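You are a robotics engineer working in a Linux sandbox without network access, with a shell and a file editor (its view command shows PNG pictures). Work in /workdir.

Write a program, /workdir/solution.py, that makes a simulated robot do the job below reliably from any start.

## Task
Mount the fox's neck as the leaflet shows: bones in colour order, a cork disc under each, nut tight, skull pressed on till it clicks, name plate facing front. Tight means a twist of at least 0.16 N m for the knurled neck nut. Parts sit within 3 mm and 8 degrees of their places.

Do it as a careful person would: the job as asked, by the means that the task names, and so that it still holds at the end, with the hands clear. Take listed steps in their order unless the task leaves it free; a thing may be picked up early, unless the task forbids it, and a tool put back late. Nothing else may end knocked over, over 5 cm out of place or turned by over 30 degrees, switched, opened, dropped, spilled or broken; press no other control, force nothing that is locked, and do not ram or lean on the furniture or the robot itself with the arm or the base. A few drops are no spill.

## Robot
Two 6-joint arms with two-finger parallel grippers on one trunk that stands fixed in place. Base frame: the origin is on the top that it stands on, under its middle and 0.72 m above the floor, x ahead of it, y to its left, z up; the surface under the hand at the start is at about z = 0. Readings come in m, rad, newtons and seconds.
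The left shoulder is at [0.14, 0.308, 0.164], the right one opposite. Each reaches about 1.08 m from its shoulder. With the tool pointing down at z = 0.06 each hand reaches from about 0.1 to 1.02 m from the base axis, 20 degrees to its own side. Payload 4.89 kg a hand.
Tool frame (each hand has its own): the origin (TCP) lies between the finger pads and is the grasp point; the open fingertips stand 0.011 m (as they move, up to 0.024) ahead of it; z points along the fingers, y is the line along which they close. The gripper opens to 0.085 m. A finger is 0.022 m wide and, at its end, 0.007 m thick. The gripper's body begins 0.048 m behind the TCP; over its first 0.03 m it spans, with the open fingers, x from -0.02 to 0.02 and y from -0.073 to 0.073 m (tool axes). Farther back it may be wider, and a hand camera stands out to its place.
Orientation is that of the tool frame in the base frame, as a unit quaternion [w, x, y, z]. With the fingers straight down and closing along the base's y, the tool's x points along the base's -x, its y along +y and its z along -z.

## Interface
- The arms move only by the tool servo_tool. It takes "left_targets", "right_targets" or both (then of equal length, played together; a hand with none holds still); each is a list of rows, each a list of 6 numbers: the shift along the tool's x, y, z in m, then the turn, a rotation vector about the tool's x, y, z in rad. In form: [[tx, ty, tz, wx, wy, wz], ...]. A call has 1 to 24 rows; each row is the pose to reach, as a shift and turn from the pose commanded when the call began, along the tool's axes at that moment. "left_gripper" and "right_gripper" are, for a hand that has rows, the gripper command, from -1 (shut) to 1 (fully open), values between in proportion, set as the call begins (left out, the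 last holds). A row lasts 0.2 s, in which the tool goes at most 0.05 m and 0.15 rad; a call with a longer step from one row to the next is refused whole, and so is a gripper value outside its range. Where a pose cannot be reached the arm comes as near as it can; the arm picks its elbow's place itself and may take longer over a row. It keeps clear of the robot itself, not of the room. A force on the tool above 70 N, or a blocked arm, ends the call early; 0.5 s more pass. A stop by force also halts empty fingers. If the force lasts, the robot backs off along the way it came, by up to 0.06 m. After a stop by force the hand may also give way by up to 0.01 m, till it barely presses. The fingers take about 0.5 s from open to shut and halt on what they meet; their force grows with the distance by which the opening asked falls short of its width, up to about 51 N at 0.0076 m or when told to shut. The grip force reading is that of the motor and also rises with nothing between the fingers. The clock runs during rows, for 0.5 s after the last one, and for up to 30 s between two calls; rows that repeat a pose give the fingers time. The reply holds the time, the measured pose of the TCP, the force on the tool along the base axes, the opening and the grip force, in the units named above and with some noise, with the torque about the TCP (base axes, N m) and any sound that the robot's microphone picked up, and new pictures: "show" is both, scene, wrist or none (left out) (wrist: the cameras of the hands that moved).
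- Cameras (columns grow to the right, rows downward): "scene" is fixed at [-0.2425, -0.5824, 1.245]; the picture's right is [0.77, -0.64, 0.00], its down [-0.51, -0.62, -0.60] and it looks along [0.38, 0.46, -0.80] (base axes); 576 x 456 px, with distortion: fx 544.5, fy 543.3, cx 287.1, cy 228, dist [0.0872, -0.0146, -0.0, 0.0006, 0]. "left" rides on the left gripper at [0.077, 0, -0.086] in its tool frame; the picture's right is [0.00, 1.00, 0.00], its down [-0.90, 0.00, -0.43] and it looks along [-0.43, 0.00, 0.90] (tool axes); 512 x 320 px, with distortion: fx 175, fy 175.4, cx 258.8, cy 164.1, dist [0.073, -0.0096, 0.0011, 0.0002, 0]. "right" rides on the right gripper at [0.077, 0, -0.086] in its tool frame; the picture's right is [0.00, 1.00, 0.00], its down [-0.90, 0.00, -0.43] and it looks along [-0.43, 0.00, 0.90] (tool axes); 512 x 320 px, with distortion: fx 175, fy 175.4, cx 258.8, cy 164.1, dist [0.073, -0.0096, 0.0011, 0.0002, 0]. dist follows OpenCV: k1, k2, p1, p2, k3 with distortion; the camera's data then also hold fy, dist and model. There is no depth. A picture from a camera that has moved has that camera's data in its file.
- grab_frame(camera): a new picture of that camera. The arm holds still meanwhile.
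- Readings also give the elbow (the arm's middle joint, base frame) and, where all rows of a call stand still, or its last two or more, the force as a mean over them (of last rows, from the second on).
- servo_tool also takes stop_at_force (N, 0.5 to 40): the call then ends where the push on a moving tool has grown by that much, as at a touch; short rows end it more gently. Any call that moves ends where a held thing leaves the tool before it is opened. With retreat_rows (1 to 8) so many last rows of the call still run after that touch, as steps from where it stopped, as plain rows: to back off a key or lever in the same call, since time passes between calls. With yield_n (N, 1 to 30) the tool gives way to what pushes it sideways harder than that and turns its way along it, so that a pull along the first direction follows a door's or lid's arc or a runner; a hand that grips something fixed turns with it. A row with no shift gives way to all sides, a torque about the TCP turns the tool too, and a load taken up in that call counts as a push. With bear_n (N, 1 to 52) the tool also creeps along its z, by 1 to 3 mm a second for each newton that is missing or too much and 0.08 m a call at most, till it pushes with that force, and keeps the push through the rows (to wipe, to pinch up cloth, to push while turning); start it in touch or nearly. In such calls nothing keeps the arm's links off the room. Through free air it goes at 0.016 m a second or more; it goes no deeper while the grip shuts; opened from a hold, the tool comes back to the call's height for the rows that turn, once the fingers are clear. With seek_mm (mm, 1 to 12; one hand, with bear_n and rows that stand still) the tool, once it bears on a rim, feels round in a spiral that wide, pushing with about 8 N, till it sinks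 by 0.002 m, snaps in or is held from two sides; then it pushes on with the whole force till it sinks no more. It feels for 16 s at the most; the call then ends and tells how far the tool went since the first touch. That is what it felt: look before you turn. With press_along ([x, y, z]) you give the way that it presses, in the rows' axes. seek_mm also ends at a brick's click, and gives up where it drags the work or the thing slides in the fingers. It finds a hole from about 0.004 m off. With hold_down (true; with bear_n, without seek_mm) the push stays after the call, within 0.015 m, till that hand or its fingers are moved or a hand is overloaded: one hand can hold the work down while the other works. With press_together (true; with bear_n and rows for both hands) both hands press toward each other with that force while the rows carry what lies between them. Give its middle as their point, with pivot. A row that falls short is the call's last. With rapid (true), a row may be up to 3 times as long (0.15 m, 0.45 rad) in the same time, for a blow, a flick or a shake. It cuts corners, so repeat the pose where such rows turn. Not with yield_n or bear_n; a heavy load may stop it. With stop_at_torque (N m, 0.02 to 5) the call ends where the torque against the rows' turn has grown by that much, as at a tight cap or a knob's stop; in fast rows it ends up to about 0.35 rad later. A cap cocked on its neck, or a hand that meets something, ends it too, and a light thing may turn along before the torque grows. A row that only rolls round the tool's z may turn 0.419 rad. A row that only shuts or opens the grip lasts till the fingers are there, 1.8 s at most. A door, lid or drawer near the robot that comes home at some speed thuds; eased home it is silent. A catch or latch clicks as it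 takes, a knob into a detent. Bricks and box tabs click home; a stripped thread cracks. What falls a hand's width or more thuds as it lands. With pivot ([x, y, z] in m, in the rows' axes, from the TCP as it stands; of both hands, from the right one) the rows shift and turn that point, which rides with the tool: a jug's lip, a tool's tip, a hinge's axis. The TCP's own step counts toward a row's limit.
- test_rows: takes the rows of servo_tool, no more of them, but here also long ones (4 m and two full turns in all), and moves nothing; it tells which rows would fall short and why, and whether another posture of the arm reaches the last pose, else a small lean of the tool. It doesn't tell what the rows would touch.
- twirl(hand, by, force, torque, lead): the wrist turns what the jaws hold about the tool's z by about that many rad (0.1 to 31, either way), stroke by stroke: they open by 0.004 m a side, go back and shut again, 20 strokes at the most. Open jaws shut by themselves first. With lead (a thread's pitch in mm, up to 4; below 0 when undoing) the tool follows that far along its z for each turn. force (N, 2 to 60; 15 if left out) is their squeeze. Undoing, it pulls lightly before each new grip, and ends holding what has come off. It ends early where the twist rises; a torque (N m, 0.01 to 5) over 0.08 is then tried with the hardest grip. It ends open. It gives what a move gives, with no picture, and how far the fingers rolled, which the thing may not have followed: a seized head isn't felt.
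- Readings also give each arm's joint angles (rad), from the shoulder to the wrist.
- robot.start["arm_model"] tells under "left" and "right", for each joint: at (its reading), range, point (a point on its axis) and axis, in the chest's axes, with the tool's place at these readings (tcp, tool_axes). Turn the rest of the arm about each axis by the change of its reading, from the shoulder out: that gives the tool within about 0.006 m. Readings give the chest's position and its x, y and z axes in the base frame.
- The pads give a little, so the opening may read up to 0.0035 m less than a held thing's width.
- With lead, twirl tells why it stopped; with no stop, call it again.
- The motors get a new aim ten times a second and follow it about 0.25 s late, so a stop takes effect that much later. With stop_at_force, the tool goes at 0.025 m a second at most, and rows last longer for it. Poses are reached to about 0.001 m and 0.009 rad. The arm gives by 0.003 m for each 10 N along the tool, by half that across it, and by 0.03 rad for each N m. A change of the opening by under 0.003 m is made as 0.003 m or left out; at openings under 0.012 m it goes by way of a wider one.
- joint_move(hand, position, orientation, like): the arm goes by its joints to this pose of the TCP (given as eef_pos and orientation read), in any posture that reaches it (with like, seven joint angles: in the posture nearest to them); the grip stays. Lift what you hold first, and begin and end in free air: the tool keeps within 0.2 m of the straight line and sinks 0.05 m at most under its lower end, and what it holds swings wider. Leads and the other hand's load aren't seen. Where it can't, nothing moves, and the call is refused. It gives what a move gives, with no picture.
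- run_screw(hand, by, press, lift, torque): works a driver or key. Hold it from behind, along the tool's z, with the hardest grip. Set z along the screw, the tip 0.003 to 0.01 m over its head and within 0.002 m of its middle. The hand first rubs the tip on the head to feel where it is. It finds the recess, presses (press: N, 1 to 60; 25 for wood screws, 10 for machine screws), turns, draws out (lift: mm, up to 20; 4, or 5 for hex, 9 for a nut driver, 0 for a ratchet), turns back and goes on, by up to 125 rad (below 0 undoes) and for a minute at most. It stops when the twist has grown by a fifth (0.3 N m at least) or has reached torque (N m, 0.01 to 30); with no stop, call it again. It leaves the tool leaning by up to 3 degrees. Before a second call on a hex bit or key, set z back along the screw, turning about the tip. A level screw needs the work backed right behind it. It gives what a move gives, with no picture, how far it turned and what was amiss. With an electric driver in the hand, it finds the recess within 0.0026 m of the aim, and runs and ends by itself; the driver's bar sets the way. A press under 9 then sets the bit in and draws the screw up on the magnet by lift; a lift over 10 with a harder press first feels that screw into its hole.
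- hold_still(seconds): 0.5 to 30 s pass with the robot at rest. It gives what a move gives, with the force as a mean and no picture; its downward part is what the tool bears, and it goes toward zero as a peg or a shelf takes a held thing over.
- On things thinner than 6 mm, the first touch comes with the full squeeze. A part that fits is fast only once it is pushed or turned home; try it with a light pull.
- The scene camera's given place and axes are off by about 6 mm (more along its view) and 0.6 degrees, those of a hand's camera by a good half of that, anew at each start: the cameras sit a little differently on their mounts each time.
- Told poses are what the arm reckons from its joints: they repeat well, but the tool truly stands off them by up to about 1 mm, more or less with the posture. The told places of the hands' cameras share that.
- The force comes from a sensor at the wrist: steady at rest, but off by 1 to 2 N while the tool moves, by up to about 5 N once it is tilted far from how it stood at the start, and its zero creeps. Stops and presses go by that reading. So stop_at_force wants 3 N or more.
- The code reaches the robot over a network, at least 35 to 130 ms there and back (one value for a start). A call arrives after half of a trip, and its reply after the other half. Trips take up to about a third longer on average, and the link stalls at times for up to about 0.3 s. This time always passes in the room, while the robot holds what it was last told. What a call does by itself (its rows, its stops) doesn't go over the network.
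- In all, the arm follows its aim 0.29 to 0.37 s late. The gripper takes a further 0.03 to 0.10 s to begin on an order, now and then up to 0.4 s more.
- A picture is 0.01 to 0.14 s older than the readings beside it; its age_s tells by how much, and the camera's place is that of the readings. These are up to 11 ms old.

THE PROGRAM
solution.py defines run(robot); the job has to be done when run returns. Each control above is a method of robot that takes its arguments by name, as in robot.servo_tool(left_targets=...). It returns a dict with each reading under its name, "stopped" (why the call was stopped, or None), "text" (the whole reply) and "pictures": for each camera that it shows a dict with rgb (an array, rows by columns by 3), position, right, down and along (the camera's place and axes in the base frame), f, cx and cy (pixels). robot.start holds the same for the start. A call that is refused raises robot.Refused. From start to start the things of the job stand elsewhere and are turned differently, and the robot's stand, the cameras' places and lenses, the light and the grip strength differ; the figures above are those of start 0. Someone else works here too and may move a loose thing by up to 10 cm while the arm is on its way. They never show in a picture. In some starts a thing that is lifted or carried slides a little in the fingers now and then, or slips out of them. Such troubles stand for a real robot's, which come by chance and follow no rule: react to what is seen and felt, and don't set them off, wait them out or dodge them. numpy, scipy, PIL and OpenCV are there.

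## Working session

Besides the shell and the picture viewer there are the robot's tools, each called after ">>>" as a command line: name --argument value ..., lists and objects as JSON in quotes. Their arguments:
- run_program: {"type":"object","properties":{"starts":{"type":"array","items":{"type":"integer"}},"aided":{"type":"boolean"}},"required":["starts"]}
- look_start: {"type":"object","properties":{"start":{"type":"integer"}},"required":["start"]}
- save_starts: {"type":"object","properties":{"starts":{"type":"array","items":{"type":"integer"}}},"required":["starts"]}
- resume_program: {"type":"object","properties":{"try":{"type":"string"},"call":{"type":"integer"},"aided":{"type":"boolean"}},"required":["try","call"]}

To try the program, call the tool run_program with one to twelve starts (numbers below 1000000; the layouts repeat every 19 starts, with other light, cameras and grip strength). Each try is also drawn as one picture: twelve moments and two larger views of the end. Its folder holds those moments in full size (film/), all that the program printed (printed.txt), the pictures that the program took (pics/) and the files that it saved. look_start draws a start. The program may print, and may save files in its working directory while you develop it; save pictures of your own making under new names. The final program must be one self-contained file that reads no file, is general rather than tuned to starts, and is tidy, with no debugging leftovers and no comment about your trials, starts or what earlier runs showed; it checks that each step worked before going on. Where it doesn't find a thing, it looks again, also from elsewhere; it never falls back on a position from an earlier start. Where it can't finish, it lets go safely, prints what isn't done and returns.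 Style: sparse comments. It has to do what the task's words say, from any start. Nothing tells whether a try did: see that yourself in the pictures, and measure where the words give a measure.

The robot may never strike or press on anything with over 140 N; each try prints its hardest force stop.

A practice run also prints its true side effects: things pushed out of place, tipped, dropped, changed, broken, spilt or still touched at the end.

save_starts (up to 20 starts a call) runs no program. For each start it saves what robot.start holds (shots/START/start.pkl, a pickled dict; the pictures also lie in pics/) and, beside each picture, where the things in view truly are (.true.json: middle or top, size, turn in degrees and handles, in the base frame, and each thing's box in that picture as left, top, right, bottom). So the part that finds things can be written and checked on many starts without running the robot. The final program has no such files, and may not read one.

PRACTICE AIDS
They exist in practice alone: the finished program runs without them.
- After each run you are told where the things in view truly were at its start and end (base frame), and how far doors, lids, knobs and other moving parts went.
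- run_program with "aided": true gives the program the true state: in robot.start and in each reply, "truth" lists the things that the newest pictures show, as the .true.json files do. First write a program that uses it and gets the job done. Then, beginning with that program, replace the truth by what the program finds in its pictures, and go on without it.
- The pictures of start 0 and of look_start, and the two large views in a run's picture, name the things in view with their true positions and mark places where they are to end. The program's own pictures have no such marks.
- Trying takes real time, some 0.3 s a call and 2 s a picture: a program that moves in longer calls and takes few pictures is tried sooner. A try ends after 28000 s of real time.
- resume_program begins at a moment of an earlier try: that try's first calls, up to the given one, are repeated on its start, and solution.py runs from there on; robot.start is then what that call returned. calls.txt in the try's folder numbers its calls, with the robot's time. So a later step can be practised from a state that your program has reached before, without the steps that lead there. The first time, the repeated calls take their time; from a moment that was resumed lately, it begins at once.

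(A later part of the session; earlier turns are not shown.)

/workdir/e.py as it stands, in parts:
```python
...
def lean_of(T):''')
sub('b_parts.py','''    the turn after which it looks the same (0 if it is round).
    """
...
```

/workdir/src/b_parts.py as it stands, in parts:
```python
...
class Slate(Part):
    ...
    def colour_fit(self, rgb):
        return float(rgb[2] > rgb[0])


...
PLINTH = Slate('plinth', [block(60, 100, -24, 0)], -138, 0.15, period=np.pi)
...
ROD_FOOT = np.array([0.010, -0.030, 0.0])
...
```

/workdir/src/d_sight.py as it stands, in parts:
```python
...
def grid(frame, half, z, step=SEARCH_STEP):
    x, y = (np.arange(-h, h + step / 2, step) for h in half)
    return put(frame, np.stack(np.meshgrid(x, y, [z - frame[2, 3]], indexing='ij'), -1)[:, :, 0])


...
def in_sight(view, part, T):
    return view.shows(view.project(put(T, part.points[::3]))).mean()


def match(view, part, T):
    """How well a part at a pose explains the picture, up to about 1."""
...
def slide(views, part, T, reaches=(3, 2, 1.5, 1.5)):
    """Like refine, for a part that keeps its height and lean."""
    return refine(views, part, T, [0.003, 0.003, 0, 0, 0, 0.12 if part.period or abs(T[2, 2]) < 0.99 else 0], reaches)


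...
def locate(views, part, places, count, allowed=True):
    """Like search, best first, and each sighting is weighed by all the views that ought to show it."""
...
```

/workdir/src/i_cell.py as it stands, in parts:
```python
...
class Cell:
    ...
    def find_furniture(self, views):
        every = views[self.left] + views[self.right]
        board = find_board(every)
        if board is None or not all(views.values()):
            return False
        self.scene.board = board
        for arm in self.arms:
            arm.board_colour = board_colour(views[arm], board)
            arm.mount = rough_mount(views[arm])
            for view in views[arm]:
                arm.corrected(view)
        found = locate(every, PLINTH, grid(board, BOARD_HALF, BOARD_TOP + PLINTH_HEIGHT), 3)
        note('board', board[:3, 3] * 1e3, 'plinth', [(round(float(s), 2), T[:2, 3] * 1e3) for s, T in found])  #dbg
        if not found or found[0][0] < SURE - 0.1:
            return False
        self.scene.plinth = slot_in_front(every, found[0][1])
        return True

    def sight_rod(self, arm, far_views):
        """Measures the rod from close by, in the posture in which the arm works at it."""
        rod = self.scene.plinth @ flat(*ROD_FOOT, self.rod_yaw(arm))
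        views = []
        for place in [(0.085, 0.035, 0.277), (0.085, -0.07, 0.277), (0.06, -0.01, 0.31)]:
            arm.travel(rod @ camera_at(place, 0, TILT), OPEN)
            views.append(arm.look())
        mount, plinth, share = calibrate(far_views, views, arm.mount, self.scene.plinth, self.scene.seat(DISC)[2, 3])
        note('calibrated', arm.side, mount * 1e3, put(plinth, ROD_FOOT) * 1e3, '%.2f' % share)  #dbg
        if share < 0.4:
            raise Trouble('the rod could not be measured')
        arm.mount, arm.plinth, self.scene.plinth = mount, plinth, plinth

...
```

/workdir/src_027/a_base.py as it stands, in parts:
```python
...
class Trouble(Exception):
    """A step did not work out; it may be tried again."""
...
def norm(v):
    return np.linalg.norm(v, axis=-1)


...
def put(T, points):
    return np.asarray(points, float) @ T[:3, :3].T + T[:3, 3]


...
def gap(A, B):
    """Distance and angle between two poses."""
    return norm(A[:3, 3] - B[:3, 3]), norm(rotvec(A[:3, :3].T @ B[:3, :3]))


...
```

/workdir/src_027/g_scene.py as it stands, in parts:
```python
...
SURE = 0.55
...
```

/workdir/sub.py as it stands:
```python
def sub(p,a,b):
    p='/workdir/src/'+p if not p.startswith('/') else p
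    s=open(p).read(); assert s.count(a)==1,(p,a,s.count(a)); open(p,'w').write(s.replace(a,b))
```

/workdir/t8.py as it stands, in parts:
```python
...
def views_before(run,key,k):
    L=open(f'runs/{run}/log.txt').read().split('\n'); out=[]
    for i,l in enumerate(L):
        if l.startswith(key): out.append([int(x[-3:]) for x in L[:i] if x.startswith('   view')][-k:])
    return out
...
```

```bash
cd /workdir && python3 - <<'E'
from sub import sub
sub('i_cell.py','found[0][0] < SURE - 0.1:','found[0][0] < 0.35:')
sub('i_cell.py','        if share < 0.4:\n            raise Trouble(\'the rod','        if share < 0.45:\n            raise Trouble(\'the rod')
E
cat > t24.py <<'E'
from t22 import *
for d in sorted(glob.glob('runs/'+sys.argv[1])):
    run=d[5:]
    for (n,) in views_before(run,'in hand',1):
        v=vs(run,n); P=v.d['plinth']; t0=time.time()
        f=locate([v],PLINTH,grid(P,(0.2,0.2),P[2,3]),1)
        T,s=slide([v],PLINTH,P,(6,4,3,2))
        print(run[-3:],n,v.d['part'].split()[0],'%.2f'%in_sight(v,PLINTH,P),'%.2f'%match(v,PLINTH,P),'%.2f %.1f'%(s,gap(T,P)[0]*1e3),*(('%.2f %.1f %.2f'%(f[0][0],gap(f[0][1],P)[0]*1e3,match(v,PLINTH,f[0][1])),) if f else (0,0,0)),'%.2f'%(time.time()-t0),flush=True)
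E
(timeout 550 python3 t24.py '027*' > o3.txt 2>&1 &  timeout 550 python3 t24.py '025*' > o4.txt 2>&1; wait)
python3 - <<'E'
import numpy as np
L=[l.split() for f in ('o3.txt','o4.txt') for l in open(f)]
A=np.array([[float(x) for x in l[3:]] for l in L]); K=np.array([l[2] if l[2] in('collar','name','cork','nut','skull') else 'bone' for l in L])
np.set_printoptions(precision=2,suppress=True,linewidth=200)
print('sight match slide_s slide_d loc_s loc_d loc_match time')
for k in set(K): print(k,(K==k).sum(),*np.percentile(A[K==k],[0,50,100],axis=0))
for l,a in zip(L,A):
    if a[3]>4 or a[5]>5: print(*l)
E
```

```text
sight match slide_s slide_d loc_s loc_d loc_match time
bone 182 [0.   0.   0.   0.   0.   0.4  0.   0.07] [ 0.33  0.69  0.63  0.8   0.2  27.95  0.72  0.09] [  1.     0.96   0.82  10.3    0.63 142.4    1.15   0.11]
nut 22 [1.   0.63 0.7  0.2  0.33 0.1  0.61 0.06] [1.   0.7  0.73 0.9  0.73 1.15 0.71 0.08] [ 1.    0.77  0.8   1.7   0.81 49.4   0.79  0.11]
name 24 [0.33 0.72 0.79 0.6  0.   0.   0.   0.02] [0.33 0.94 0.95 1.4  0.   0.   0.   0.02] [0.67 1.09 0.99 2.3  0.   0.   0.   0.03]
skull 22 [  1.     0.     0.     0.1    0.23 184.     0.3    0.06] [  1.     0.     0.     0.95   0.36 207.7    0.43   0.08] [  1.     0.15   0.29   2.2    0.49 428.3    0.69   0.09]
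cork 178 [0.   0.   0.   0.1  0.   1.6  0.   0.07] [  0.33   0.79   0.74   1.     0.19 230.8    0.52   0.07] [  1.     1.07   0.9    9.4    0.41 270.8    1.42   0.12]
collar 25 [ 0.33  0.04  0.53  0.1   0.08 15.2   0.49  0.07] [ 0.33  0.86  0.66  1.1   0.12 29.9   0.94  0.09] [  0.33   1.03   0.75  10.5    0.29 235.     1.13   0.1 ]
100 12 collar 0.33 1.03 0.72 1.5 0.27 235.0 0.59 0.07
100 24 cork 0.33 0.85 0.77 1.7 0.21 232.2 0.61 0.07
100 27 purple 0.33 0.78 0.71 0.4 0.24 131.8 0.68 0.07
100 30 cork 0.33 1.01 0.82 1.5 0.19 232.4 0.59 0.07
100 36 cork 0.33 1.07 0.84 1.5 0.20 232.1 0.62 0.07
100 39 teal 0.33 0.80 0.61 1.2 0.33 12.5 0.93 0.08
100 42 cork 0.33 1.05 0.84 1.0 0.21 232.0 0.61 0.07
100 45 green 0.33 0.85 0.63 0.9 0.16 19.4 0.81 0.09
100 49 cork 0.33 0.91 0.83 1.3 0.22 232.3 0.63 0.07
100 52 yellow 0.33 0.96 0.71 1.0 0.21 38.1 1.15 0.10
100 55 cork 0.33 0.81 0.78 1.5 0.21 232.4 0.63 0.07
100 58 orange 0.33 0.93 0.71 0.7 0.23 37.2 1.14 0.10
100 61 cork 0.33 0.82 0.78 1.3 0.20 232.2 0.58 0.07
100 64 red 0.33 0.91 0.78 0.8 0.00 35.1 1.06 0.10
100 70 cork 0.33 0.81 0.79 1.5 0.21 232.6 0.63 0.07
100 77 pink 0.67 0.64 0.54 0.5 0.20 48.5 0.85 0.10
100 89 skull 1.00 0.00 0.00 0.4 0.49 277.6 0.69 0.08
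101 16 collar 0.33 0.96 0.68 0.8 0.10 24.7 1.04 0.09
101 29 cork 0.33 0.77 0.71 0.1 0.17 231.3 0.48 0.07
101 32 purple 0.33 0.78 0.72 1.0 0.20 5.7 0.82 0.09
101 35 cork 0.33 0.88 0.73 0.2 0.17 230.9 0.48 0.07
101 42 blue 0.33 0.75 0.64 0.9 0.18 6.0 0.78 0.07
101 45 cork 0.33 0.93 0.70 0.2 0.15 231.1 0.45 0.07
101 51 cork 0.33 0.90 0.78 0.4 0.16 230.9 0.47 0.07
101 54 green 0.33 0.89 0.61 3.3 0.30 25.3 0.64 0.10
101 57 cork 0.33 0.81 0.71 0.5 0.18 231.1 0.46 0.07
101 60 yellow 0.33 0.88 0.65 0.9 0.30 25.2 0.64 0.10
101 63 cork 0.33 0.75 0.68 0.2 0.16 231.6 0.45 0.07
101 70 orange 0.33 0.89 0.70 0.5 0.22 26.0 1.04 0.11
101 73 cork 0.33 0.73 0.64 0.1 0.17 232.3 0.46 0.07
101 84 red 0.33 0.94 0.78 0.4 0.26 29.2 1.09 0.10
101 94 cork 1.00 0.74 0.78 0.8 0.41 80.6 0.60 0.07
101 97 pink 0.67 0.72 0.56 1.0 0.32 33.0 0.33 0.10
101 117 skull 1.00 0.00 0.00 2.2 0.44 277.9 0.57 0.09
102 12 collar 0.33 0.84 0.66 0.2 0.27 234.3 0.54 0.07
102 25 cork 0.33 0.76 0.73 0.5 0.19 232.3 0.49 0.07
102 28 purple 0.67 0.62 0.63 1.0 0.00 12.3 0.48 0.07
102 32 cork 0.33 0.87 0.79 0.4 0.18 232.1 0.52 0.07
102 38 cork 0.33 0.93 0.80 0.4 0.19 232.5 0.52 0.07
102 52 cork 0.33 0.93 0.81 0.7 0.19 232.2 0.52 0.07
102 58 cork 0.33 0.76 0.73 0.4 0.16 232.6 0.52 0.07
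102 61 yellow 0.67 0.66 0.58 0.9 0.30 11.0 0.63 0.10
102 64 cork 0.33 0.74 0.72 0.4 0.17 232.3 0.50 0.07
102 67 orange 0.67 0.72 0.68 0.7 0.21 28.0 0.87 0.10
102 73 cork 0.33 0.76 0.71 0.4 0.19 232.3 0.54 0.07
102 84 red 0.67 0.84 0.73 0.9 0.00 38.5 1.02 0.10
102 90 cork 0.33 0.72 0.71 0.3 0.18 232.3 0.52 0.07
102 93 pink 1.00 0.61 0.57 1.6 0.23 33.7 0.68 0.11
102 105 skull 1.00 0.00 0.00 0.7 0.33 186.1 0.38 0.08
103 16 collar 0.33 0.86 0.65 0.3 0.09 28.6 0.95 0.10
103 28 cork 0.33 0.85 0.79 0.6 0.20 230.8 0.60 0.07
103 39 purple 0.33 0.74 0.70 0.8 0.18 9.1 0.67 0.07
103 43 cork 0.33 0.97 0.82 0.8 0.21 230.8 0.60 0.07
103 46 blue 0.67 0.70 0.63 1.6 0.07 12.1 0.41 0.07
103 49 cork 0.33 1.01 0.85 0.7 0.19 230.9 0.56 0.07
103 56 teal 0.33 0.72 0.61 0.7 0.15 8.8 0.60 0.07
103 59 cork 0.33 0.96 0.83 1.0 0.19 230.9 0.58 0.07
103 62 green 0.67 0.83 0.66 1.4 0.09 23.6 0.61 0.09
103 65 cork 0.33 0.87 0.78 0.8 0.21 231.2 0.59 0.08
103 68 yellow 0.33 0.85 0.69 0.7 0.19 6.2 0.84 0.09
103 71 cork 0.33 0.81 0.77 1.0 0.18 230.6 0.57 0.08
103 74 orange 0.67 0.89 0.71 0.4 0.23 23.7 0.44 0.10
103 77 cork 0.33 0.81 0.78 1.0 0.17 231.9 0.55 0.08
103 80 red 0.67 0.92 0.77 0.6 0.26 35.6 1.08 0.11
103 86 cork 0.33 0.81 0.77 0.9 0.17 231.3 0.56 0.07
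103 89 pink 0.67 0.52 0.44 0.6 0.24 38.6 0.92 0.10
103 117 skull 1.00 0.00 0.00 1.8 0.32 282.7 0.67 0.09
104 12 collar 0.33 0.91 0.75 1.9 0.10 34.3 1.10 0.10
104 32 cork 0.33 0.82 0.89 1.8 0.14 32.7 1.08 0.10
104 35 purple 0.67 0.60 0.61 0.2 0.22 128.6 0.63 0.07
104 38 cork 0.33 0.96 0.89 1.9 0.13 33.9 1.18 0.10
104 45 blue 0.67 0.66 0.63 1.0 0.20 118.9 0.70 0.07
104 48 cork 0.33 0.91 0.90 2.0 0.14 33.6 1.21 0.10
104 51 teal 0.67 0.72 0.70 0.8 0.19 117.0 0.68 0.07
104 54 cork 0.33 0.93 0.89 2.1 0.14 33.1 1.20 0.10
104 57 green 0.67 0.79 0.60 0.5 0.16 20.0 0.80 0.09
104 60 cork 0.33 0.81 0.88 2.3 0.23 185.5 0.47 0.07
104 71 yellow 0.33 0.75 0.67 0.3 0.11 40.6 0.75 0.09
104 74 cork 0.33 0.73 0.89 2.1 0.23 185.8 0.44 0.07
104 81 orange 0.67 0.68 0.68 0.6 0.11 41.2 0.71 0.09
104 84 cork 0.33 0.74 0.86 2.2 0.00 69.4 1.42 0.12
104 87 red 0.33 0.73 0.65 0.3 0.00 43.6 0.91 0.10
104 90 cork 0.33 0.67 0.86 2.0 0.16 231.3 0.40 0.07
104 93 pink 0.67 0.66 0.53 1.1 0.23 52.6 0.79 0.09
104 107 skull 1.00 0.13 0.28 0.6 0.37 184.0 0.44 0.08
105 36 collar 0.33 0.89 0.68 1.1 0.08 23.2 0.96 0.10
105 48 cork 0.33 0.80 0.70 0.8 0.23 231.8 0.56 0.07
105 51 purple 0.33 0.55 0.62 0.5 0.57 47.2 0.76 0.08
105 54 cork 0.33 0.95 0.80 0.7 0.24 231.6 0.58 0.08
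105 57 blue 0.33 0.63 0.65 0.5 0.63 46.5 0.88 0.08
105 60 cork 0.33 1.02 0.82 1.1 0.24 231.5 0.57 0.07
105 67 teal 0.33 0.65 0.64 0.5 0.62 47.2 0.85 0.08
105 70 cork 0.33 1.02 0.78 0.8 0.23 231.9 0.55 0.07
105 73 green 0.33 0.84 0.73 3.5 0.20 12.4 0.82 0.09
105 77 cork 0.33 0.86 0.73 0.7 0.23 231.8 0.55 0.07
105 80 yellow 0.33 0.79 0.68 0.3 0.22 16.7 0.90 0.09
105 83 cork 0.33 0.76 0.75 1.0 0.22 231.4 0.56 0.07
105 86 orange 0.33 0.76 0.66 0.5 0.25 28.7 0.97 0.10
105 89 cork 0.33 0.74 0.71 0.8 0.23 232.2 0.57 0.07
105 96 red 0.00 0.78 0.70 0.5 0.00 26.4 0.99 0.09
105 117 cork 1.00 0.62 0.69 0.8 0.00 82.1 0.00 0.07
105 120 pink 0.67 0.58 0.50 1.1 0.39 38.8 0.89 0.09
105 132 skull 1.00 0.00 0.00 0.6 0.27 285.5 0.46 0.08
106 20 collar 0.33 0.93 0.72 1.6 0.25 232.3 0.61 0.07
106 32 cork 0.33 0.77 0.76 1.8 0.24 232.0 0.66 0.07
106 35 purple 0.00 0.46 0.41 1.6 0.28 41.2 0.62 0.07
106 38 cork 0.33 0.96 0.84 1.4 0.24 231.8 0.64 0.07
106 41 blue 0.33 0.61 0.56 1.9 0.54 39.7 0.72 0.08
106 44 cork 0.33 0.98 0.81 1.8 0.23 231.5 0.64 0.07
106 47 teal 0.33 0.64 0.59 2.3 0.51 41.7 0.69 0.08
106 50 cork 0.33 1.01 0.79 1.4 0.25 232.0 0.67 0.07
106 53 green 0.33 0.71 0.63 1.8 0.16 13.5 0.66 0.09
106 56 cork 0.33 0.84 0.79 1.8 0.26 230.6 0.67 0.07
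106 63 yellow 0.33 0.70 0.55 1.7 0.00 30.6 0.75 0.09
106 66 cork 0.33 0.80 0.72 1.5 0.26 231.6 0.66 0.07
106 72 orange 0.00 0.65 0.53 1.8 0.25 38.3 0.48 0.09
106 75 cork 0.33 0.69 0.74 2.0 0.24 232.5 0.62 0.08
106 78 red 0.00 0.69 0.59 1.7 0.00 19.8 1.04 0.10
106 85 cork 0.00 0.71 0.72 1.6 0.25 231.7 0.67 0.07
106 88 pink 0.67 0.57 0.42 2.0 0.37 36.8 0.80 0.11
106 99 skull 1.00 0.00 0.00 0.9 0.23 286.7 0.52 0.09
107 12 collar 0.33 0.83 0.65 0.4 0.09 22.9 0.84 0.07
107 24 cork 0.33 0.75 0.68 0.4 0.00 15.7 0.76 0.09
107 27 purple 0.33 0.53 0.62 0.7 0.54 46.7 0.68 0.07
107 30 cork 0.33 0.88 0.75 0.3 0.12 23.1 0.88 0.10
107 33 blue 0.33 0.50 0.58 2.0 0.55 48.7 0.69 0.08
107 36 cork 0.33 0.95 0.79 0.2 0.12 22.5 0.96 0.10
107 39 teal 0.33 0.57 0.59 0.7 0.27 50.4 0.66 0.08
107 43 cork 0.33 0.92 0.77 0.3 0.14 25.3 0.92 0.09
107 46 green 0.33 0.77 0.67 3.6 0.18 25.8 0.73 0.07
107 49 cork 0.00 0.77 0.70 0.2 0.00 14.7 0.78 0.10
107 60 yellow 0.33 0.75 0.62 0.3 0.24 27.8 0.88 0.10
107 64 cork 0.33 0.71 0.65 0.6 0.09 15.3 0.70 0.09
107 71 orange 0.33 0.73 0.62 0.2 0.11 13.7 0.66 0.09
107 77 cork 0.33 0.69 0.66 0.2 0.00 49.4 0.88 0.10
107 80 red 0.33 0.77 0.68 0.1 0.06 13.8 0.69 0.09
107 86 cork 0.33 0.68 0.67 0.2 0.00 14.0 0.85 0.09
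107 97 pink 0.67 0.55 0.54 0.0 0.00 22.6 0.66 0.10
107 100 nut 1.00 0.63 0.70 1.0 0.41 49.0 0.61 0.06
107 111 skull 1.00 -0.00 0.00 1.0 0.38 186.2 0.41 0.08
108 12 collar 0.33 0.04 0.71 10.5 0.12 35.0 1.13 0.10
108 27 collar 0.33 0.92 0.71 0.5 0.18 232.5 0.49 0.07
109 16 collar 0.33 0.91 0.65 0.9 0.09 15.2 0.95 0.09
109 28 cork 0.33 0.79 0.74 0.8 0.20 231.8 0.51 0.07
109 35 purple 0.33 0.64 0.66 1.2 0.22 10.2 0.64 0.07
109 38 cork 0.33 0.66 0.12 1.8 0.19 255.1 0.53 0.07
110 12 collar 0.33 1.00 0.71 1.7 0.11 29.3 1.11 0.10
110 24 cork 0.33 0.88 0.82 1.5 0.17 231.8 0.48 0.07
110 31 purple 0.33 0.71 0.66 0.6 0.21 129.0 0.66 0.07
110 34 cork 0.33 0.76 0.76 9.4 0.20 246.5 0.51 0.08
110 37 blue 0.33 0.72 0.54 10.3 0.46 29.1 0.91 0.10
110 56 blue 0.33 0.61 0.57 1.6 0.21 122.6 0.81 0.07
110 59 cork 0.33 0.93 0.81 1.6 0.19 229.9 0.50 0.07
110 62 teal 0.33 0.61 0.56 1.1 0.32 119.2 0.65 0.07
110 65 cork 0.33 0.91 0.78 1.9 0.20 230.6 0.50 0.07
110 68 green 0.33 0.81 0.57 2.8 0.29 25.6 0.71 0.09
110 72 cork 0.33 0.73 0.72 1.6 0.18 227.9 0.49 0.07
110 83 yellow 0.33 0.77 0.58 1.0 0.18 14.2 0.83 0.10
110 86 cork 0.33 0.71 0.77 1.7 0.19 230.2 0.51 0.07
110 89 orange 0.33 0.78 0.63 0.8 0.23 27.4 0.97 0.10
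110 92 cork 0.33 0.73 0.74 1.6 0.20 228.7 0.51 0.07
110 95 red 0.33 0.78 0.65 0.6 0.23 26.7 0.95 0.10
110 114 red 0.33 0.00 0.66 9.7 0.00 30.2 0.97 0.11
110 129 red 0.33 0.00 0.66 9.2 0.00 31.4 1.00 0.10
110 148 red 0.33 0.00 0.65 9.3 0.00 32.6 0.99 0.10
110 163 red 0.33 0.77 0.68 1.1 0.00 31.9 0.95 0.10
110 169 cork 0.33 0.63 0.70 1.5 0.17 220.2 0.43 0.07
110 172 pink 0.67 0.60 0.52 0.9 0.13 30.4 0.73 0.10
110 184 skull 1.00 0.00 0.00 0.9 0.38 268.0 0.46 0.08
111 20 collar 0.33 0.74 0.53 0.9 0.17 32.7 0.84 0.10
111 32 cork 0.33 0.80 0.63 3.8 0.00 9.0 0.87 0.08
111 35 purple 0.33 0.52 0.59 0.4 0.55 31.4 0.70 0.08
111 38 cork 0.33 0.82 0.60 1.1 0.00 7.3 0.88 0.09
111 41 blue 0.33 0.63 0.64 1.1 0.00 22.3 0.48 0.07
111 44 cork 0.33 0.90 0.59 0.8 0.00 9.3 1.04 0.08
111 47 teal 0.33 0.62 0.62 1.5 0.25 22.7 0.56 0.07
111 50 cork 0.33 0.87 0.61 0.9 0.00 14.6 0.96 0.08
111 63 yellow 0.33 0.66 0.65 0.3 0.23 37.0 0.86 0.09
111 66 cork 0.33 0.58 0.56 0.6 0.00 25.4 1.06 0.08
111 69 orange 0.33 0.74 0.69 0.2 0.24 35.3 0.91 0.10
111 72 cork 0.33 0.62 0.50 0.9 0.00 14.4 0.82 0.08
111 75 red 0.00 0.75 0.67 0.5 0.00 33.4 0.93 0.09
111 78 cork 0.33 0.61 0.51 0.7 0.00 32.9 0.91 0.09
111 85 pink 0.67 0.53 0.57 1.1 0.19 28.7 0.67 0.10
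111 92 nut 1.00 0.63 0.72 1.0 0.36 49.0 0.62 0.06
111 108 skull 1.00 0.00 0.00 1.3 0.40 186.1 0.41 0.06
t31 12 collar 0.33 0.79 0.63 1.0 0.10 34.6 0.88 0.10
t31 24 cork 0.33 0.77 0.77 0.9 0.15 230.5 0.46 0.08
t31 27 purple 0.33 0.61 0.63 0.8 0.00 9.8 0.32 0.07
t31 30 cork 0.33 0.91 0.81 0.8 0.16 230.0 0.46 0.07
t31 33 blue 0.33 0.69 0.71 0.2 0.20 9.8 0.70 0.07
t31 36 cork 0.33 0.93 0.85 0.7 0.17 230.1 0.47 0.08
t31 39 teal 0.33 0.70 0.68 0.4 0.20 12.6 0.73 0.08
t31 42 cork 0.33 0.94 0.84 0.6 0.16 230.5 0.48 0.08
t31 45 green 0.33 0.76 0.74 0.5 0.21 6.7 0.76 0.09
t31 48 cork 0.33 0.83 0.78 0.7 0.17 230.6 0.48 0.07
t31 51 yellow 0.33 0.71 0.67 1.1 0.29 41.8 0.22 0.10
t31 54 cork 0.33 0.79 0.76 0.8 0.16 230.3 0.48 0.08
t31 57 orange 0.00 0.73 0.69 0.9 0.24 33.4 0.89 0.10
t31 60 cork 0.33 0.77 0.74 0.9 0.17 230.4 0.48 0.07
t31 63 red 0.00 0.83 0.62 0.9 0.00 32.6 1.00 0.10
t31 66 cork 0.33 0.76 0.75 0.9 0.16 230.6 0.46 0.07
t31 69 pink 0.67 0.66 0.59 0.2 0.09 30.7 0.70 0.10
t31 72 nut 1.00 0.70 0.75 0.6 0.33 49.4 0.61 0.06
t31 77 skull 1.00 0.00 0.00 1.5 0.36 185.4 0.42 0.08
t32 12 collar 0.33 0.86 0.67 0.1 0.11 25.1 0.86 0.09
t32 24 cork 0.33 0.00 0.00 0.2 0.19 230.9 0.46 0.07
t32 27 purple 0.33 0.58 0.65 2.3 0.41 20.0 0.78 0.07
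t32 30 cork 0.33 0.94 0.76 0.3 0.20 230.8 0.46 0.07
t32 33 blue 0.33 0.52 0.57 1.5 0.04 23.3 0.51 0.07
t32 36 cork 0.33 0.95 0.75 0.2 0.13 11.5 0.95 0.10
t32 39 teal 0.33 0.52 0.56 1.9 0.08 21.4 0.60 0.08
t32 42 cork 0.33 0.95 0.75 0.2 0.13 12.9 0.97 0.09
t32 45 green 0.33 0.70 0.69 1.9 0.31 25.6 0.66 0.09
t32 48 cork 0.00 0.00 0.00 0.4 0.17 232.1 0.45 0.07
t32 62 yellow 0.33 0.00 0.00 1.8 0.24 35.3 0.87 0.10
t32 65 cork 0.33 0.00 0.00 0.4 0.18 231.4 0.44 0.07
t32 68 orange 0.33 0.00 0.00 0.9 0.00 33.5 0.00 0.10
t32 71 cork 0.33 0.00 0.00 0.7 0.18 231.5 0.46 0.07
t32 74 red 0.33 0.00 0.00 1.0 0.00 31.6 0.00 0.09
t32 77 cork 0.33 0.00 0.00 0.1 0.19 231.1 0.47 0.07
t32 80 pink 0.67 0.55 0.55 0.7 0.10 35.5 0.65 0.10
t32 83 nut 1.00 0.77 0.72 0.6 0.39 46.9 0.67 0.06
t32 88 skull 1.00 0.15 0.29 0.4 0.38 184.4 0.41 0.08
t33 12 collar 0.33 0.90 0.68 1.0 0.13 26.5 0.98 0.10
t33 24 cork 0.33 0.81 0.79 0.7 0.18 230.4 0.55 0.07
t33 30 cork 0.33 0.91 0.79 0.9 0.20 230.0 0.53 0.07
t33 33 blue 0.33 0.69 0.65 1.0 0.26 52.3 0.42 0.08
t33 36 cork 0.33 0.97 0.85 1.0 0.21 229.4 0.54 0.07
t33 43 teal 0.67 0.67 0.63 1.4 0.12 9.6 0.57 0.10
t33 46 cork 0.33 0.98 0.79 0.9 0.18 230.5 0.54 0.08
t33 52 cork 0.33 0.79 0.71 1.1 0.21 229.9 0.54 0.08
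t33 55 yellow 0.33 0.83 0.72 0.7 0.40 6.5 0.79 0.11
t33 58 cork 0.33 0.81 0.79 0.8 0.21 230.4 0.53 0.07
t33 61 orange 0.33 0.85 0.73 0.9 0.23 23.1 0.98 0.11
t33 64 cork 0.33 0.78 0.69 1.1 0.19 230.5 0.48 0.07
t33 67 red 0.67 0.89 0.82 1.3 0.25 37.8 1.11 0.10
t33 70 cork 0.33 0.75 0.68 1.2 0.19 230.9 0.53 0.07
t33 73 pink 0.67 0.72 0.66 1.1 0.43 19.7 0.83 0.10
t33 81 skull 1.00 0.00 0.00 0.1 0.39 184.8 0.39 0.08
t34 12 collar 0.33 0.83 0.66 2.0 0.12 24.8 0.98 0.09
t34 24 cork 0.33 0.75 0.71 1.8 0.20 230.3 0.49 0.07
t34 27 purple 0.00 0.54 0.54 1.4 0.00 9.9 0.55 0.08
t34 30 cork 0.33 0.82 0.81 1.9 0.18 230.1 0.48 0.07
t34 33 blue 0.33 0.59 0.59 1.3 0.17 8.0 0.62 0.07
t34 36 cork 0.33 0.89 0.83 1.7 0.18 230.5 0.47 0.07
t34 39 teal 0.33 0.63 0.55 0.8 0.15 8.0 0.64 0.08
t34 42 cork 0.33 0.89 0.78 1.6 0.18 230.4 0.47 0.08
t34 45 green 0.33 0.70 0.61 0.5 0.29 21.9 0.65 0.10
t34 48 cork 0.33 0.74 0.72 1.8 0.20 230.3 0.48 0.08
t34 55 yellow 0.33 0.64 0.58 0.7 0.28 27.6 0.49 0.09
t34 58 cork 0.33 0.65 0.76 1.8 0.17 229.5 0.47 0.07
t34 61 orange 0.33 0.68 0.62 0.9 0.17 6.2 0.67 0.09
t34 64 cork 0.33 0.63 0.72 1.7 0.19 230.1 0.48 0.08
t34 67 red 0.00 0.81 0.71 0.8 0.00 31.2 0.99 0.09
t34 70 cork 0.33 0.64 0.69 1.5 0.19 230.5 0.45 0.07
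t34 73 pink 0.67 0.56 0.44 0.7 0.13 29.9 0.71 0.10
t34 87 skull 1.00 0.00 0.00 1.6 0.36 184.7 0.41 0.08
t35 12 collar 0.33 0.80 0.64 1.1 0.11 29.9 0.88 0.09
t35 24 cork 0.33 0.69 0.71 1.3 0.24 229.8 0.52 0.07
t35 27 purple 0.00 0.48 0.57 0.4 0.11 48.0 0.51 0.08
t35 30 cork 0.33 0.83 0.76 0.8 0.24 231.0 0.55 0.07
t35 33 blue 0.33 0.62 0.65 0.3 0.08 45.6 0.56 0.08
t35 36 cork 0.33 0.86 0.76 1.1 0.24 230.0 0.51 0.07
t35 39 teal 0.67 0.69 0.73 0.2 0.50 41.6 0.57 0.08
t35 42 cork 0.33 0.79 0.78 1.1 0.25 229.7 0.54 0.08
t35 48 cork 0.33 0.72 0.74 1.0 0.26 229.5 0.53 0.07
t35 51 yellow 0.67 0.62 0.61 0.9 0.00 54.2 0.83 0.11
t35 54 cork 0.33 0.65 0.69 1.3 0.23 230.0 0.53 0.07
t35 57 orange 0.33 0.60 0.64 0.8 0.00 55.5 0.84 0.11
t35 60 cork 0.33 0.62 0.69 1.0 0.25 230.3 0.51 0.07
t35 66 cork 0.33 0.66 0.70 1.0 0.26 229.7 0.54 0.07
t35 69 pink 0.67 0.62 0.56 0.7 0.42 10.7 0.41 0.11
t35 77 skull 1.00 0.00 0.00 0.7 0.25 428.3 0.56 0.08
t36 12 collar 0.33 0.83 0.66 1.8 0.12 27.1 1.00 0.09
t36 24 cork 0.33 0.73 0.77 1.6 0.15 230.1 0.47 0.08
t36 27 purple 0.33 0.55 0.64 1.6 0.18 21.7 0.65 0.07
t36 30 cork 0.33 0.86 0.80 1.8 0.16 230.5 0.47 0.07
t36 33 blue 0.33 0.60 0.59 1.3 0.17 20.8 0.71 0.07
t36 36 cork 0.33 0.90 0.86 1.8 0.18 230.8 0.49 0.08
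t36 39 teal 0.33 0.60 0.60 1.4 0.18 26.8 0.76 0.07
t36 42 cork 0.33 0.92 0.83 1.7 0.17 231.6 0.48 0.07
t36 45 green 0.33 0.75 0.63 4.1 0.32 30.4 0.68 0.10
t36 48 cork 0.33 0.76 0.76 1.8 0.16 229.7 0.47 0.07
t36 51 yellow 0.33 0.75 0.62 1.5 0.23 28.8 0.95 0.10
t36 54 cork 0.33 0.76 0.72 1.7 0.17 230.2 0.50 0.07
t36 57 orange 0.33 0.70 0.63 1.7 0.24 29.7 0.95 0.10
t36 60 cork 0.33 0.69 0.74 1.8 0.18 230.3 0.49 0.07
t36 63 red 0.33 0.78 0.71 1.2 0.25 26.3 1.00 0.09
t36 66 cork 0.33 0.67 0.73 2.1 0.17 230.7 0.51 0.08
t36 69 pink 0.67 0.58 0.46 1.2 0.07 23.6 0.72 0.10
t36 77 skull 1.00 0.00 0.00 1.2 0.39 184.3 0.43 0.09
t37 12 collar 0.33 0.92 0.65 1.7 0.13 23.5 1.04 0.09
t37 24 cork 0.33 0.76 0.66 1.3 0.21 231.3 0.54 0.07
t37 27 purple 0.00 0.55 0.56 1.6 0.00 21.0 0.25 0.08
t37 30 cork 0.33 0.92 0.69 1.2 0.19 232.7 0.54 0.07
t37 33 blue 0.33 0.65 0.62 0.8 0.17 18.8 0.67 0.07
t37 36 cork 0.33 0.96 0.71 1.5 0.19 232.6 0.56 0.07
t37 39 teal 0.33 0.71 0.66 0.6 0.18 17.0 0.74 0.08
t37 42 cork 0.33 0.95 0.71 1.1 0.23 231.9 0.55 0.07
t37 45 green 0.33 0.80 0.69 4.7 0.32 36.6 0.59 0.09
t37 48 cork 0.33 0.83 0.65 1.1 0.21 232.2 0.53 0.07
t37 51 yellow 0.33 0.73 0.61 2.9 0.19 6.1 0.78 0.09
t37 54 cork 0.33 0.75 0.61 1.1 0.18 232.7 0.55 0.07
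t37 57 orange 0.00 0.70 0.63 0.6 0.00 12.4 0.78 0.09
t37 60 cork 0.33 0.74 0.63 1.3 0.21 232.3 0.57 0.09
t37 63 red 0.00 0.82 0.61 0.3 0.00 28.8 1.00 0.10
t37 66 cork 0.33 0.73 0.62 0.9 0.21 231.9 0.55 0.07
t37 69 pink 0.67 0.62 0.44 0.8 0.12 30.0 0.74 0.10
t37 77 skull 1.00 0.00 0.00 0.3 0.26 279.9 0.54 0.09
t38 12 collar 0.33 0.94 0.67 0.9 0.29 233.6 0.59 0.07
t38 24 cork 0.33 0.82 0.70 0.6 0.18 231.6 0.57 0.07
t38 27 purple 0.00 0.46 0.54 0.7 0.56 48.5 0.75 0.07
t38 30 cork 0.33 0.94 0.75 0.3 0.21 232.8 0.54 0.07
t38 33 blue 0.33 0.65 0.65 0.5 0.61 46.6 0.85 0.08
t38 36 cork 0.33 1.01 0.76 0.7 0.20 232.0 0.59 0.07
t38 39 teal 0.33 0.68 0.65 0.6 0.60 49.8 0.79 0.07
t38 42 cork 0.33 1.01 0.77 0.8 0.21 231.8 0.57 0.07
t38 45 green 0.33 0.79 0.61 4.2 0.15 35.4 0.67 0.08
t38 48 cork 0.33 0.84 0.77 0.7 0.22 232.3 0.57 0.07
t38 51 yellow 0.33 0.82 0.67 0.2 0.22 16.6 0.91 0.09
t38 54 cork 0.33 0.74 0.65 0.9 0.20 232.3 0.57 0.07
t38 57 orange 0.33 0.78 0.65 0.3 0.24 27.9 0.95 0.09
t38 60 cork 0.33 0.73 0.69 0.5 0.19 231.9 0.55 0.07
t38 63 red 0.00 0.79 0.65 0.9 0.00 27.4 0.99 0.09
t38 66 cork 0.33 0.70 0.66 0.6 0.20 232.0 0.54 0.07
t38 73 pink 0.67 0.61 0.49 0.8 0.32 36.5 0.82 0.09
t38 81 skull 1.00 0.00 0.00 1.3 0.24 281.7 0.50 0.08
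t39 12 collar 0.33 0.93 0.64 1.7 0.12 17.6 1.06 0.08
t39 24 cork 0.33 0.73 0.62 0.9 0.17 231.7 0.44 0.07
t39 27 purple 0.00 0.52 0.54 0.6 0.20 142.4 0.60 0.07
t39 30 cork 0.33 0.89 0.69 1.1 0.17 231.0 0.47 0.07
t39 33 blue 0.00 0.63 0.66 0.3 0.36 126.5 0.65 0.07
t39 36 cork 0.33 0.93 0.72 1.4 0.18 231.1 0.47 0.07
t39 39 teal 0.33 0.73 0.69 0.5 0.00 23.7 0.40 0.07
t39 42 cork 0.33 0.96 0.68 1.0 0.17 231.3 0.44 0.07
t39 45 green 0.33 0.81 0.73 4.5 0.25 26.5 0.93 0.09
t39 48 cork 0.33 0.76 0.60 0.8 0.18 231.5 0.44 0.07
t39 51 yellow 0.00 0.73 0.68 0.3 0.00 31.1 0.91 0.09
t39 54 cork 0.33 0.73 0.62 1.0 0.18 233.8 0.40 0.07
t39 57 orange 0.00 0.71 0.62 0.2 0.00 28.3 0.85 0.09
t39 60 cork 0.33 0.69 0.60 1.2 0.18 231.7 0.45 0.08
t39 63 red 0.00 0.61 0.46 0.3 0.00 46.7 0.76 0.09
t39 66 cork 0.33 0.67 0.57 1.1 0.20 232.5 0.43 0.07
t39 69 pink 0.67 0.70 0.60 0.0 0.49 32.0 0.58 0.09
t39 77 skull 1.00 0.00 0.00 1.2 0.39 185.2 0.45 0.08
t40 12 collar 0.33 0.81 0.62 1.3 0.13 32.8 0.94 0.10
t40 24 cork 0.33 0.78 0.82 0.6 0.18 228.7 0.48 0.07
t40 27 purple 0.33 0.60 0.62 0.5 0.39 12.4 0.78 0.07
t40 30 cork 0.33 0.90 0.80 0.9 0.18 229.5 0.48 0.07
t40 33 blue 0.33 0.62 0.63 0.5 0.10 12.6 0.36 0.07
t40 36 cork 0.33 0.86 0.81 1.2 0.19 228.5 0.46 0.07
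t40 39 teal 0.33 0.67 0.63 0.8 0.17 11.2 0.69 0.07
t40 42 cork 0.33 0.88 0.82 0.8 0.19 229.4 0.47 0.07
t40 45 green 0.33 0.71 0.67 0.2 0.53 29.4 0.56 0.09
t40 48 cork 0.33 0.79 0.73 0.8 0.16 230.1 0.47 0.07
t40 51 yellow 0.33 0.67 0.65 0.4 0.48 29.4 0.49 0.09
t40 54 cork 0.33 0.79 0.78 1.0 0.21 228.9 0.50 0.07
t40 61 orange 0.33 0.80 0.77 0.6 0.26 35.0 0.98 0.09
t40 64 cork 0.33 0.74 0.69 0.8 0.18 229.8 0.47 0.07
t40 67 red 0.00 0.83 0.69 0.4 0.00 36.0 1.01 0.09
t40 70 cork 0.33 0.74 0.70 1.0 0.19 228.8 0.48 0.07
t40 73 pink 0.67 0.62 0.60 1.0 0.16 37.1 0.69 0.09
t40 81 skull 1.00 0.00 0.00 1.0 0.39 185.0 0.40 0.08
t41 12 collar 0.33 0.73 0.61 1.5 0.13 32.9 0.79 0.09
t41 24 cork 0.33 0.80 0.73 1.3 0.19 229.3 0.46 0.07
t41 27 purple 0.33 0.62 0.63 0.9 0.00 9.8 0.34 0.08
t41 30 cork 0.33 0.86 0.74 1.6 0.18 228.8 0.43 0.07
t41 36 cork 0.33 0.92 0.76 1.5 0.20 230.3 0.45 0.07
t41 42 cork 0.33 0.89 0.79 1.7 0.19 228.9 0.44 0.07
t41 45 green 0.67 0.71 0.66 0.9 0.34 7.9 0.73 0.09
t41 48 cork 0.33 0.76 0.72 1.5 0.25 270.8 0.49 0.07
t41 51 yellow 0.33 0.73 0.67 0.6 0.32 17.8 0.56 0.10
t41 54 cork 0.33 0.77 0.72 1.8 0.20 229.8 0.48 0.09
t41 57 orange 0.67 0.68 0.65 1.0 0.31 16.5 0.51 0.09
t41 60 cork 0.33 0.76 0.69 1.7 0.24 229.4 0.52 0.07
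t41 63 red 0.00 0.82 0.72 0.8 0.00 34.8 1.01 0.10
t41 66 cork 0.33 0.74 0.71 1.5 0.20 228.8 0.45 0.07
t41 69 pink 0.67 0.62 0.57 1.3 0.38 16.1 0.70 0.10
t41 72 nut 1.00 0.66 0.75 1.2 0.33 48.1 0.62 0.06
t41 77 skull 1.00 -0.00 0.00 1.4 0.23 229.2 0.30 0.09
t42 12 collar 0.33 0.74 0.65 1.2 0.10 32.0 0.83 0.10
t42 24 cork 0.33 0.62 0.71 1.4 0.20 231.0 0.47 0.07
t42 31 purple 0.00 0.55 0.54 0.4 0.00 9.7 0.13 0.08
t42 34 cork 0.33 0.78 0.77 1.4 0.18 230.5 0.46 0.07
t42 37 blue 0.33 0.65 0.63 0.7 0.08 10.4 0.36 0.08
t42 40 cork 0.33 0.82 0.78 1.3 0.18 231.7 0.47 0.08
t42 43 teal 0.33 0.65 0.63 0.4 0.17 11.8 0.66 0.08
t42 46 cork 0.33 0.76 0.77 1.4 0.18 230.5 0.47 0.07
t42 49 green 0.33 0.70 0.65 0.5 0.50 28.2 0.59 0.09
t42 52 cork 0.33 0.68 0.71 1.3 0.19 231.1 0.48 0.08
t42 59 yellow 0.33 0.67 0.64 0.5 0.18 8.7 0.66 0.10
t42 62 cork 0.33 0.61 0.69 1.2 0.17 230.8 0.46 0.08
t42 69 orange 0.33 0.75 0.71 1.2 0.00 34.5 0.94 0.10
t42 72 cork 0.00 0.61 0.68 1.2 0.19 231.2 0.47 0.08
t42 75 red 0.00 0.82 0.72 0.3 0.00 34.3 1.01 0.09
t42 78 cork 0.33 0.63 0.70 1.2 0.18 231.2 0.47 0.08
t42 81 pink 0.67 0.61 0.53 0.1 0.09 33.6 0.62 0.10
t42 93 skull 1.00 0.00 0.00 0.9 0.30 279.7 0.41 0.08
```

```bash
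cd /workdir && python3 - <<'E'
from sub import sub
sub('b_parts.py','''        return float(rgb[2] > rgb[0])
''','''        return float(rgb[2] > 0.85 * rgb[0])
''')
E
cat > t24.py <<'E'
from t22 import *
for d in sorted(glob.glob('runs/'+sys.argv[1])):
    run=d[5:]
    for (n,) in views_before(run,'in hand',1):
        v=vs(run,n); P=v.d['plinth']
        T,s=slide([v],PLINTH,P,(6,4,3,2))
        print(run[-3:],n,v.d['part'].split()[0],'%.2f %.1f %.1f'%(s,gap(T,P)[0]*1e3,norm(put(T,ROD_FOOT)-put(P,ROD_FOOT))*1e3),flush=True)
E
(timeout 550 python3 t24.py '027*' > o3.txt 2>&1 &  timeout 550 python3 t24.py '025*' > o4.txt 2>&1; wait)
cat o3.txt o4.txt | grep -v skull | sort -k4 -n | head -12 | tr '\n' '|'; echo; cat o3.txt o4.txt | grep -v skull | sort -k5 -n -r | head -10 | tr '\n' '|'; echo; grep -h '^seated .* bone' runs/025*/log.txt runs/027_start10*/log.txt runs/027_start111/log.txt | tr -d '[]' | awk '{print $NF}' | sort -n | sed -n '1,3p;$p' | tr '\n' ' '
```

```text
t32 71 cork 0.00 0.7 0.7|t32 77 cork 0.00 0.1 0.1|109 38 cork 0.12 1.8 4.7|106 35 purple 0.41 1.6 1.4|106 88 pink 0.42 2.0 1.5|103 89 pink 0.44 0.6 0.4|t34 73 pink 0.44 0.7 0.3|t37 69 pink 0.44 0.8 0.3|t36 69 pink 0.46 1.2 1.0|t39 63 red 0.46 0.3 1.4|t38 73 pink 0.49 0.8 0.5|105 120 pink 0.50 1.1 0.7|
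108 12 collar 0.71 10.5 10.5|110 37 blue 0.54 10.3 13.3|110 114 red 0.66 9.7 9.3|110 34 cork 0.76 9.4 11.8|110 148 red 0.65 9.3 9.1|110 129 red 0.66 9.2 9.0|t37 45 green 0.69 4.7 4.6|t39 45 green 0.73 4.5 4.5|t38 45 green 0.61 4.2 4.2|t36 45 green 0.63 4.1 4.0|
-2.2 -2.1 -2. 0.3 
```

```bash
cd /workdir && sed -n '265,284p' runs/027_start109/log.txt | cut -c1-330; tail -5 runs/027_start109/log.txt | cut -c1-150
```

```text
 400.4 l 20 T [339.   96.2 290.4] e [ 0.4 -0.5  0.1] F [-1.5  0.3  0.4] w 84.8
 404.5 l 17 T [335.6  83.9 150.2] e [-0.1 -0.2 -0.4] F [-0.9  0.6  0.3] w 84.8
   view v040
 409.1 l 18 T [305.2  68.4 215. ] e [ 0.1  0.5 -0.1] F [0.7 1.  0. ] w 84.8
 410.8 l 6 T [300.4  63.6 192.4] e [ 0.3 -0.1 41.8] F [-3.9  1.9  3. ] w 84.8 stops so far: 1, the hardest at 81 N stopped in row 6 (left hand): the force on the tool passed its limit at 81 N (the readings are from after the stop); the commanded pose is now the measured one
TROUBLE the left arm met something 
STEP 4 cork disc
 415.0 l 17 T [329.4  81.5 214.4] e [ 1.  -0.3 -0.3] F [-0.9  0.4 -0.1] w 84.8 stops so far: 1, the hardest at 81 N
 417.0 l 6 T [336.   83.4 150.1] e [ 0.3 -0.7 -0.5] F [-1.2  0.5  0.3] w 84.8 stops so far: 1, the hardest at 81 N
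   view v041
 421.5 l 18 T [305.6  67.6 214.9] e [ 0.5 -0.2 -0.1] F [0.1 1.4 0. ] w 84.8 stops so far: 1, the hardest at 81 N
 423.2 l 6 T [301.4  63.5 192.9] e [ 1.3 -0.2 42.3] F [-4.   2.4  2.5] w 84.8 stops so far: 2, the hardest at 81 N stopped in row 6 (left hand): the force on the tool passed its limit at 78 N (the readings are from after the stop); the commanded pose is now the measured one
TROUBLE the left arm met something 
STEP 4 cork disc
 427.6 l 17 T [329.3  81.8 214.1] e [ 0.7  0.  -0.6] F [-0.9  0.1 -0.2] w 84.8 stops so far: 2, the hardest at 81 N
 429.5 l 6 T [336.4  84.2 150.1] e [ 0.7  0.1 -0.5] F [-1.1  0.5  0.9] w 84.8 stops so far: 2, the hardest at 81 N
   view v042
 434.1 l 18 T [305.5  67.9 215.1] e [0.3 0.  0.1] F [ 0.5  0.8 -0.1] w 84.8 stops so far: 2, the hardest at 81 N
 435.8 l 6 T [301.2  63.7 193. ] e [ 1.1 -0.  42.4] F [-0.8  0.9  0.5] w 84.8 stops so far: 3, the hardest at 81 N stopped in row 6 (left hand): the force on the tool passed its limit at 79 N (the readings are from after the stop); the commanded pose is now the measured one
TROUBLE the left arm met something 
 484.3 l 18 T [305.9  67.7 214.9] e [ 0.7 -0.2 -0.2] F [ 0.4  1.  -0.4] w 84.8 stops so far: 6, the hardest at 103 N
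 486.0 l 6 T [300.4  63.6 192.6] e [ 0.3 -0.1 42. ] F [-3.   2.5  2.8] w 84.8 stops so far: 7, the hardest at 103 N stopped in row 6 (left hand): the 
TROUBLE the left arm met something 
 491.0 l 19 T [272.3 490.  300.4] e [2.3 0.  0.4] F [-2.  -0.6  1.2] w 84.8 stops so far: 7, the hardest at 103 N
 492.1 l 2 T [270.1 490.2 299.2] e [ 0.1  0.2 -0.8] F [-2.1  0.1  1.4] w 84.8 stops so far: 7, the hardest at 103 N
```

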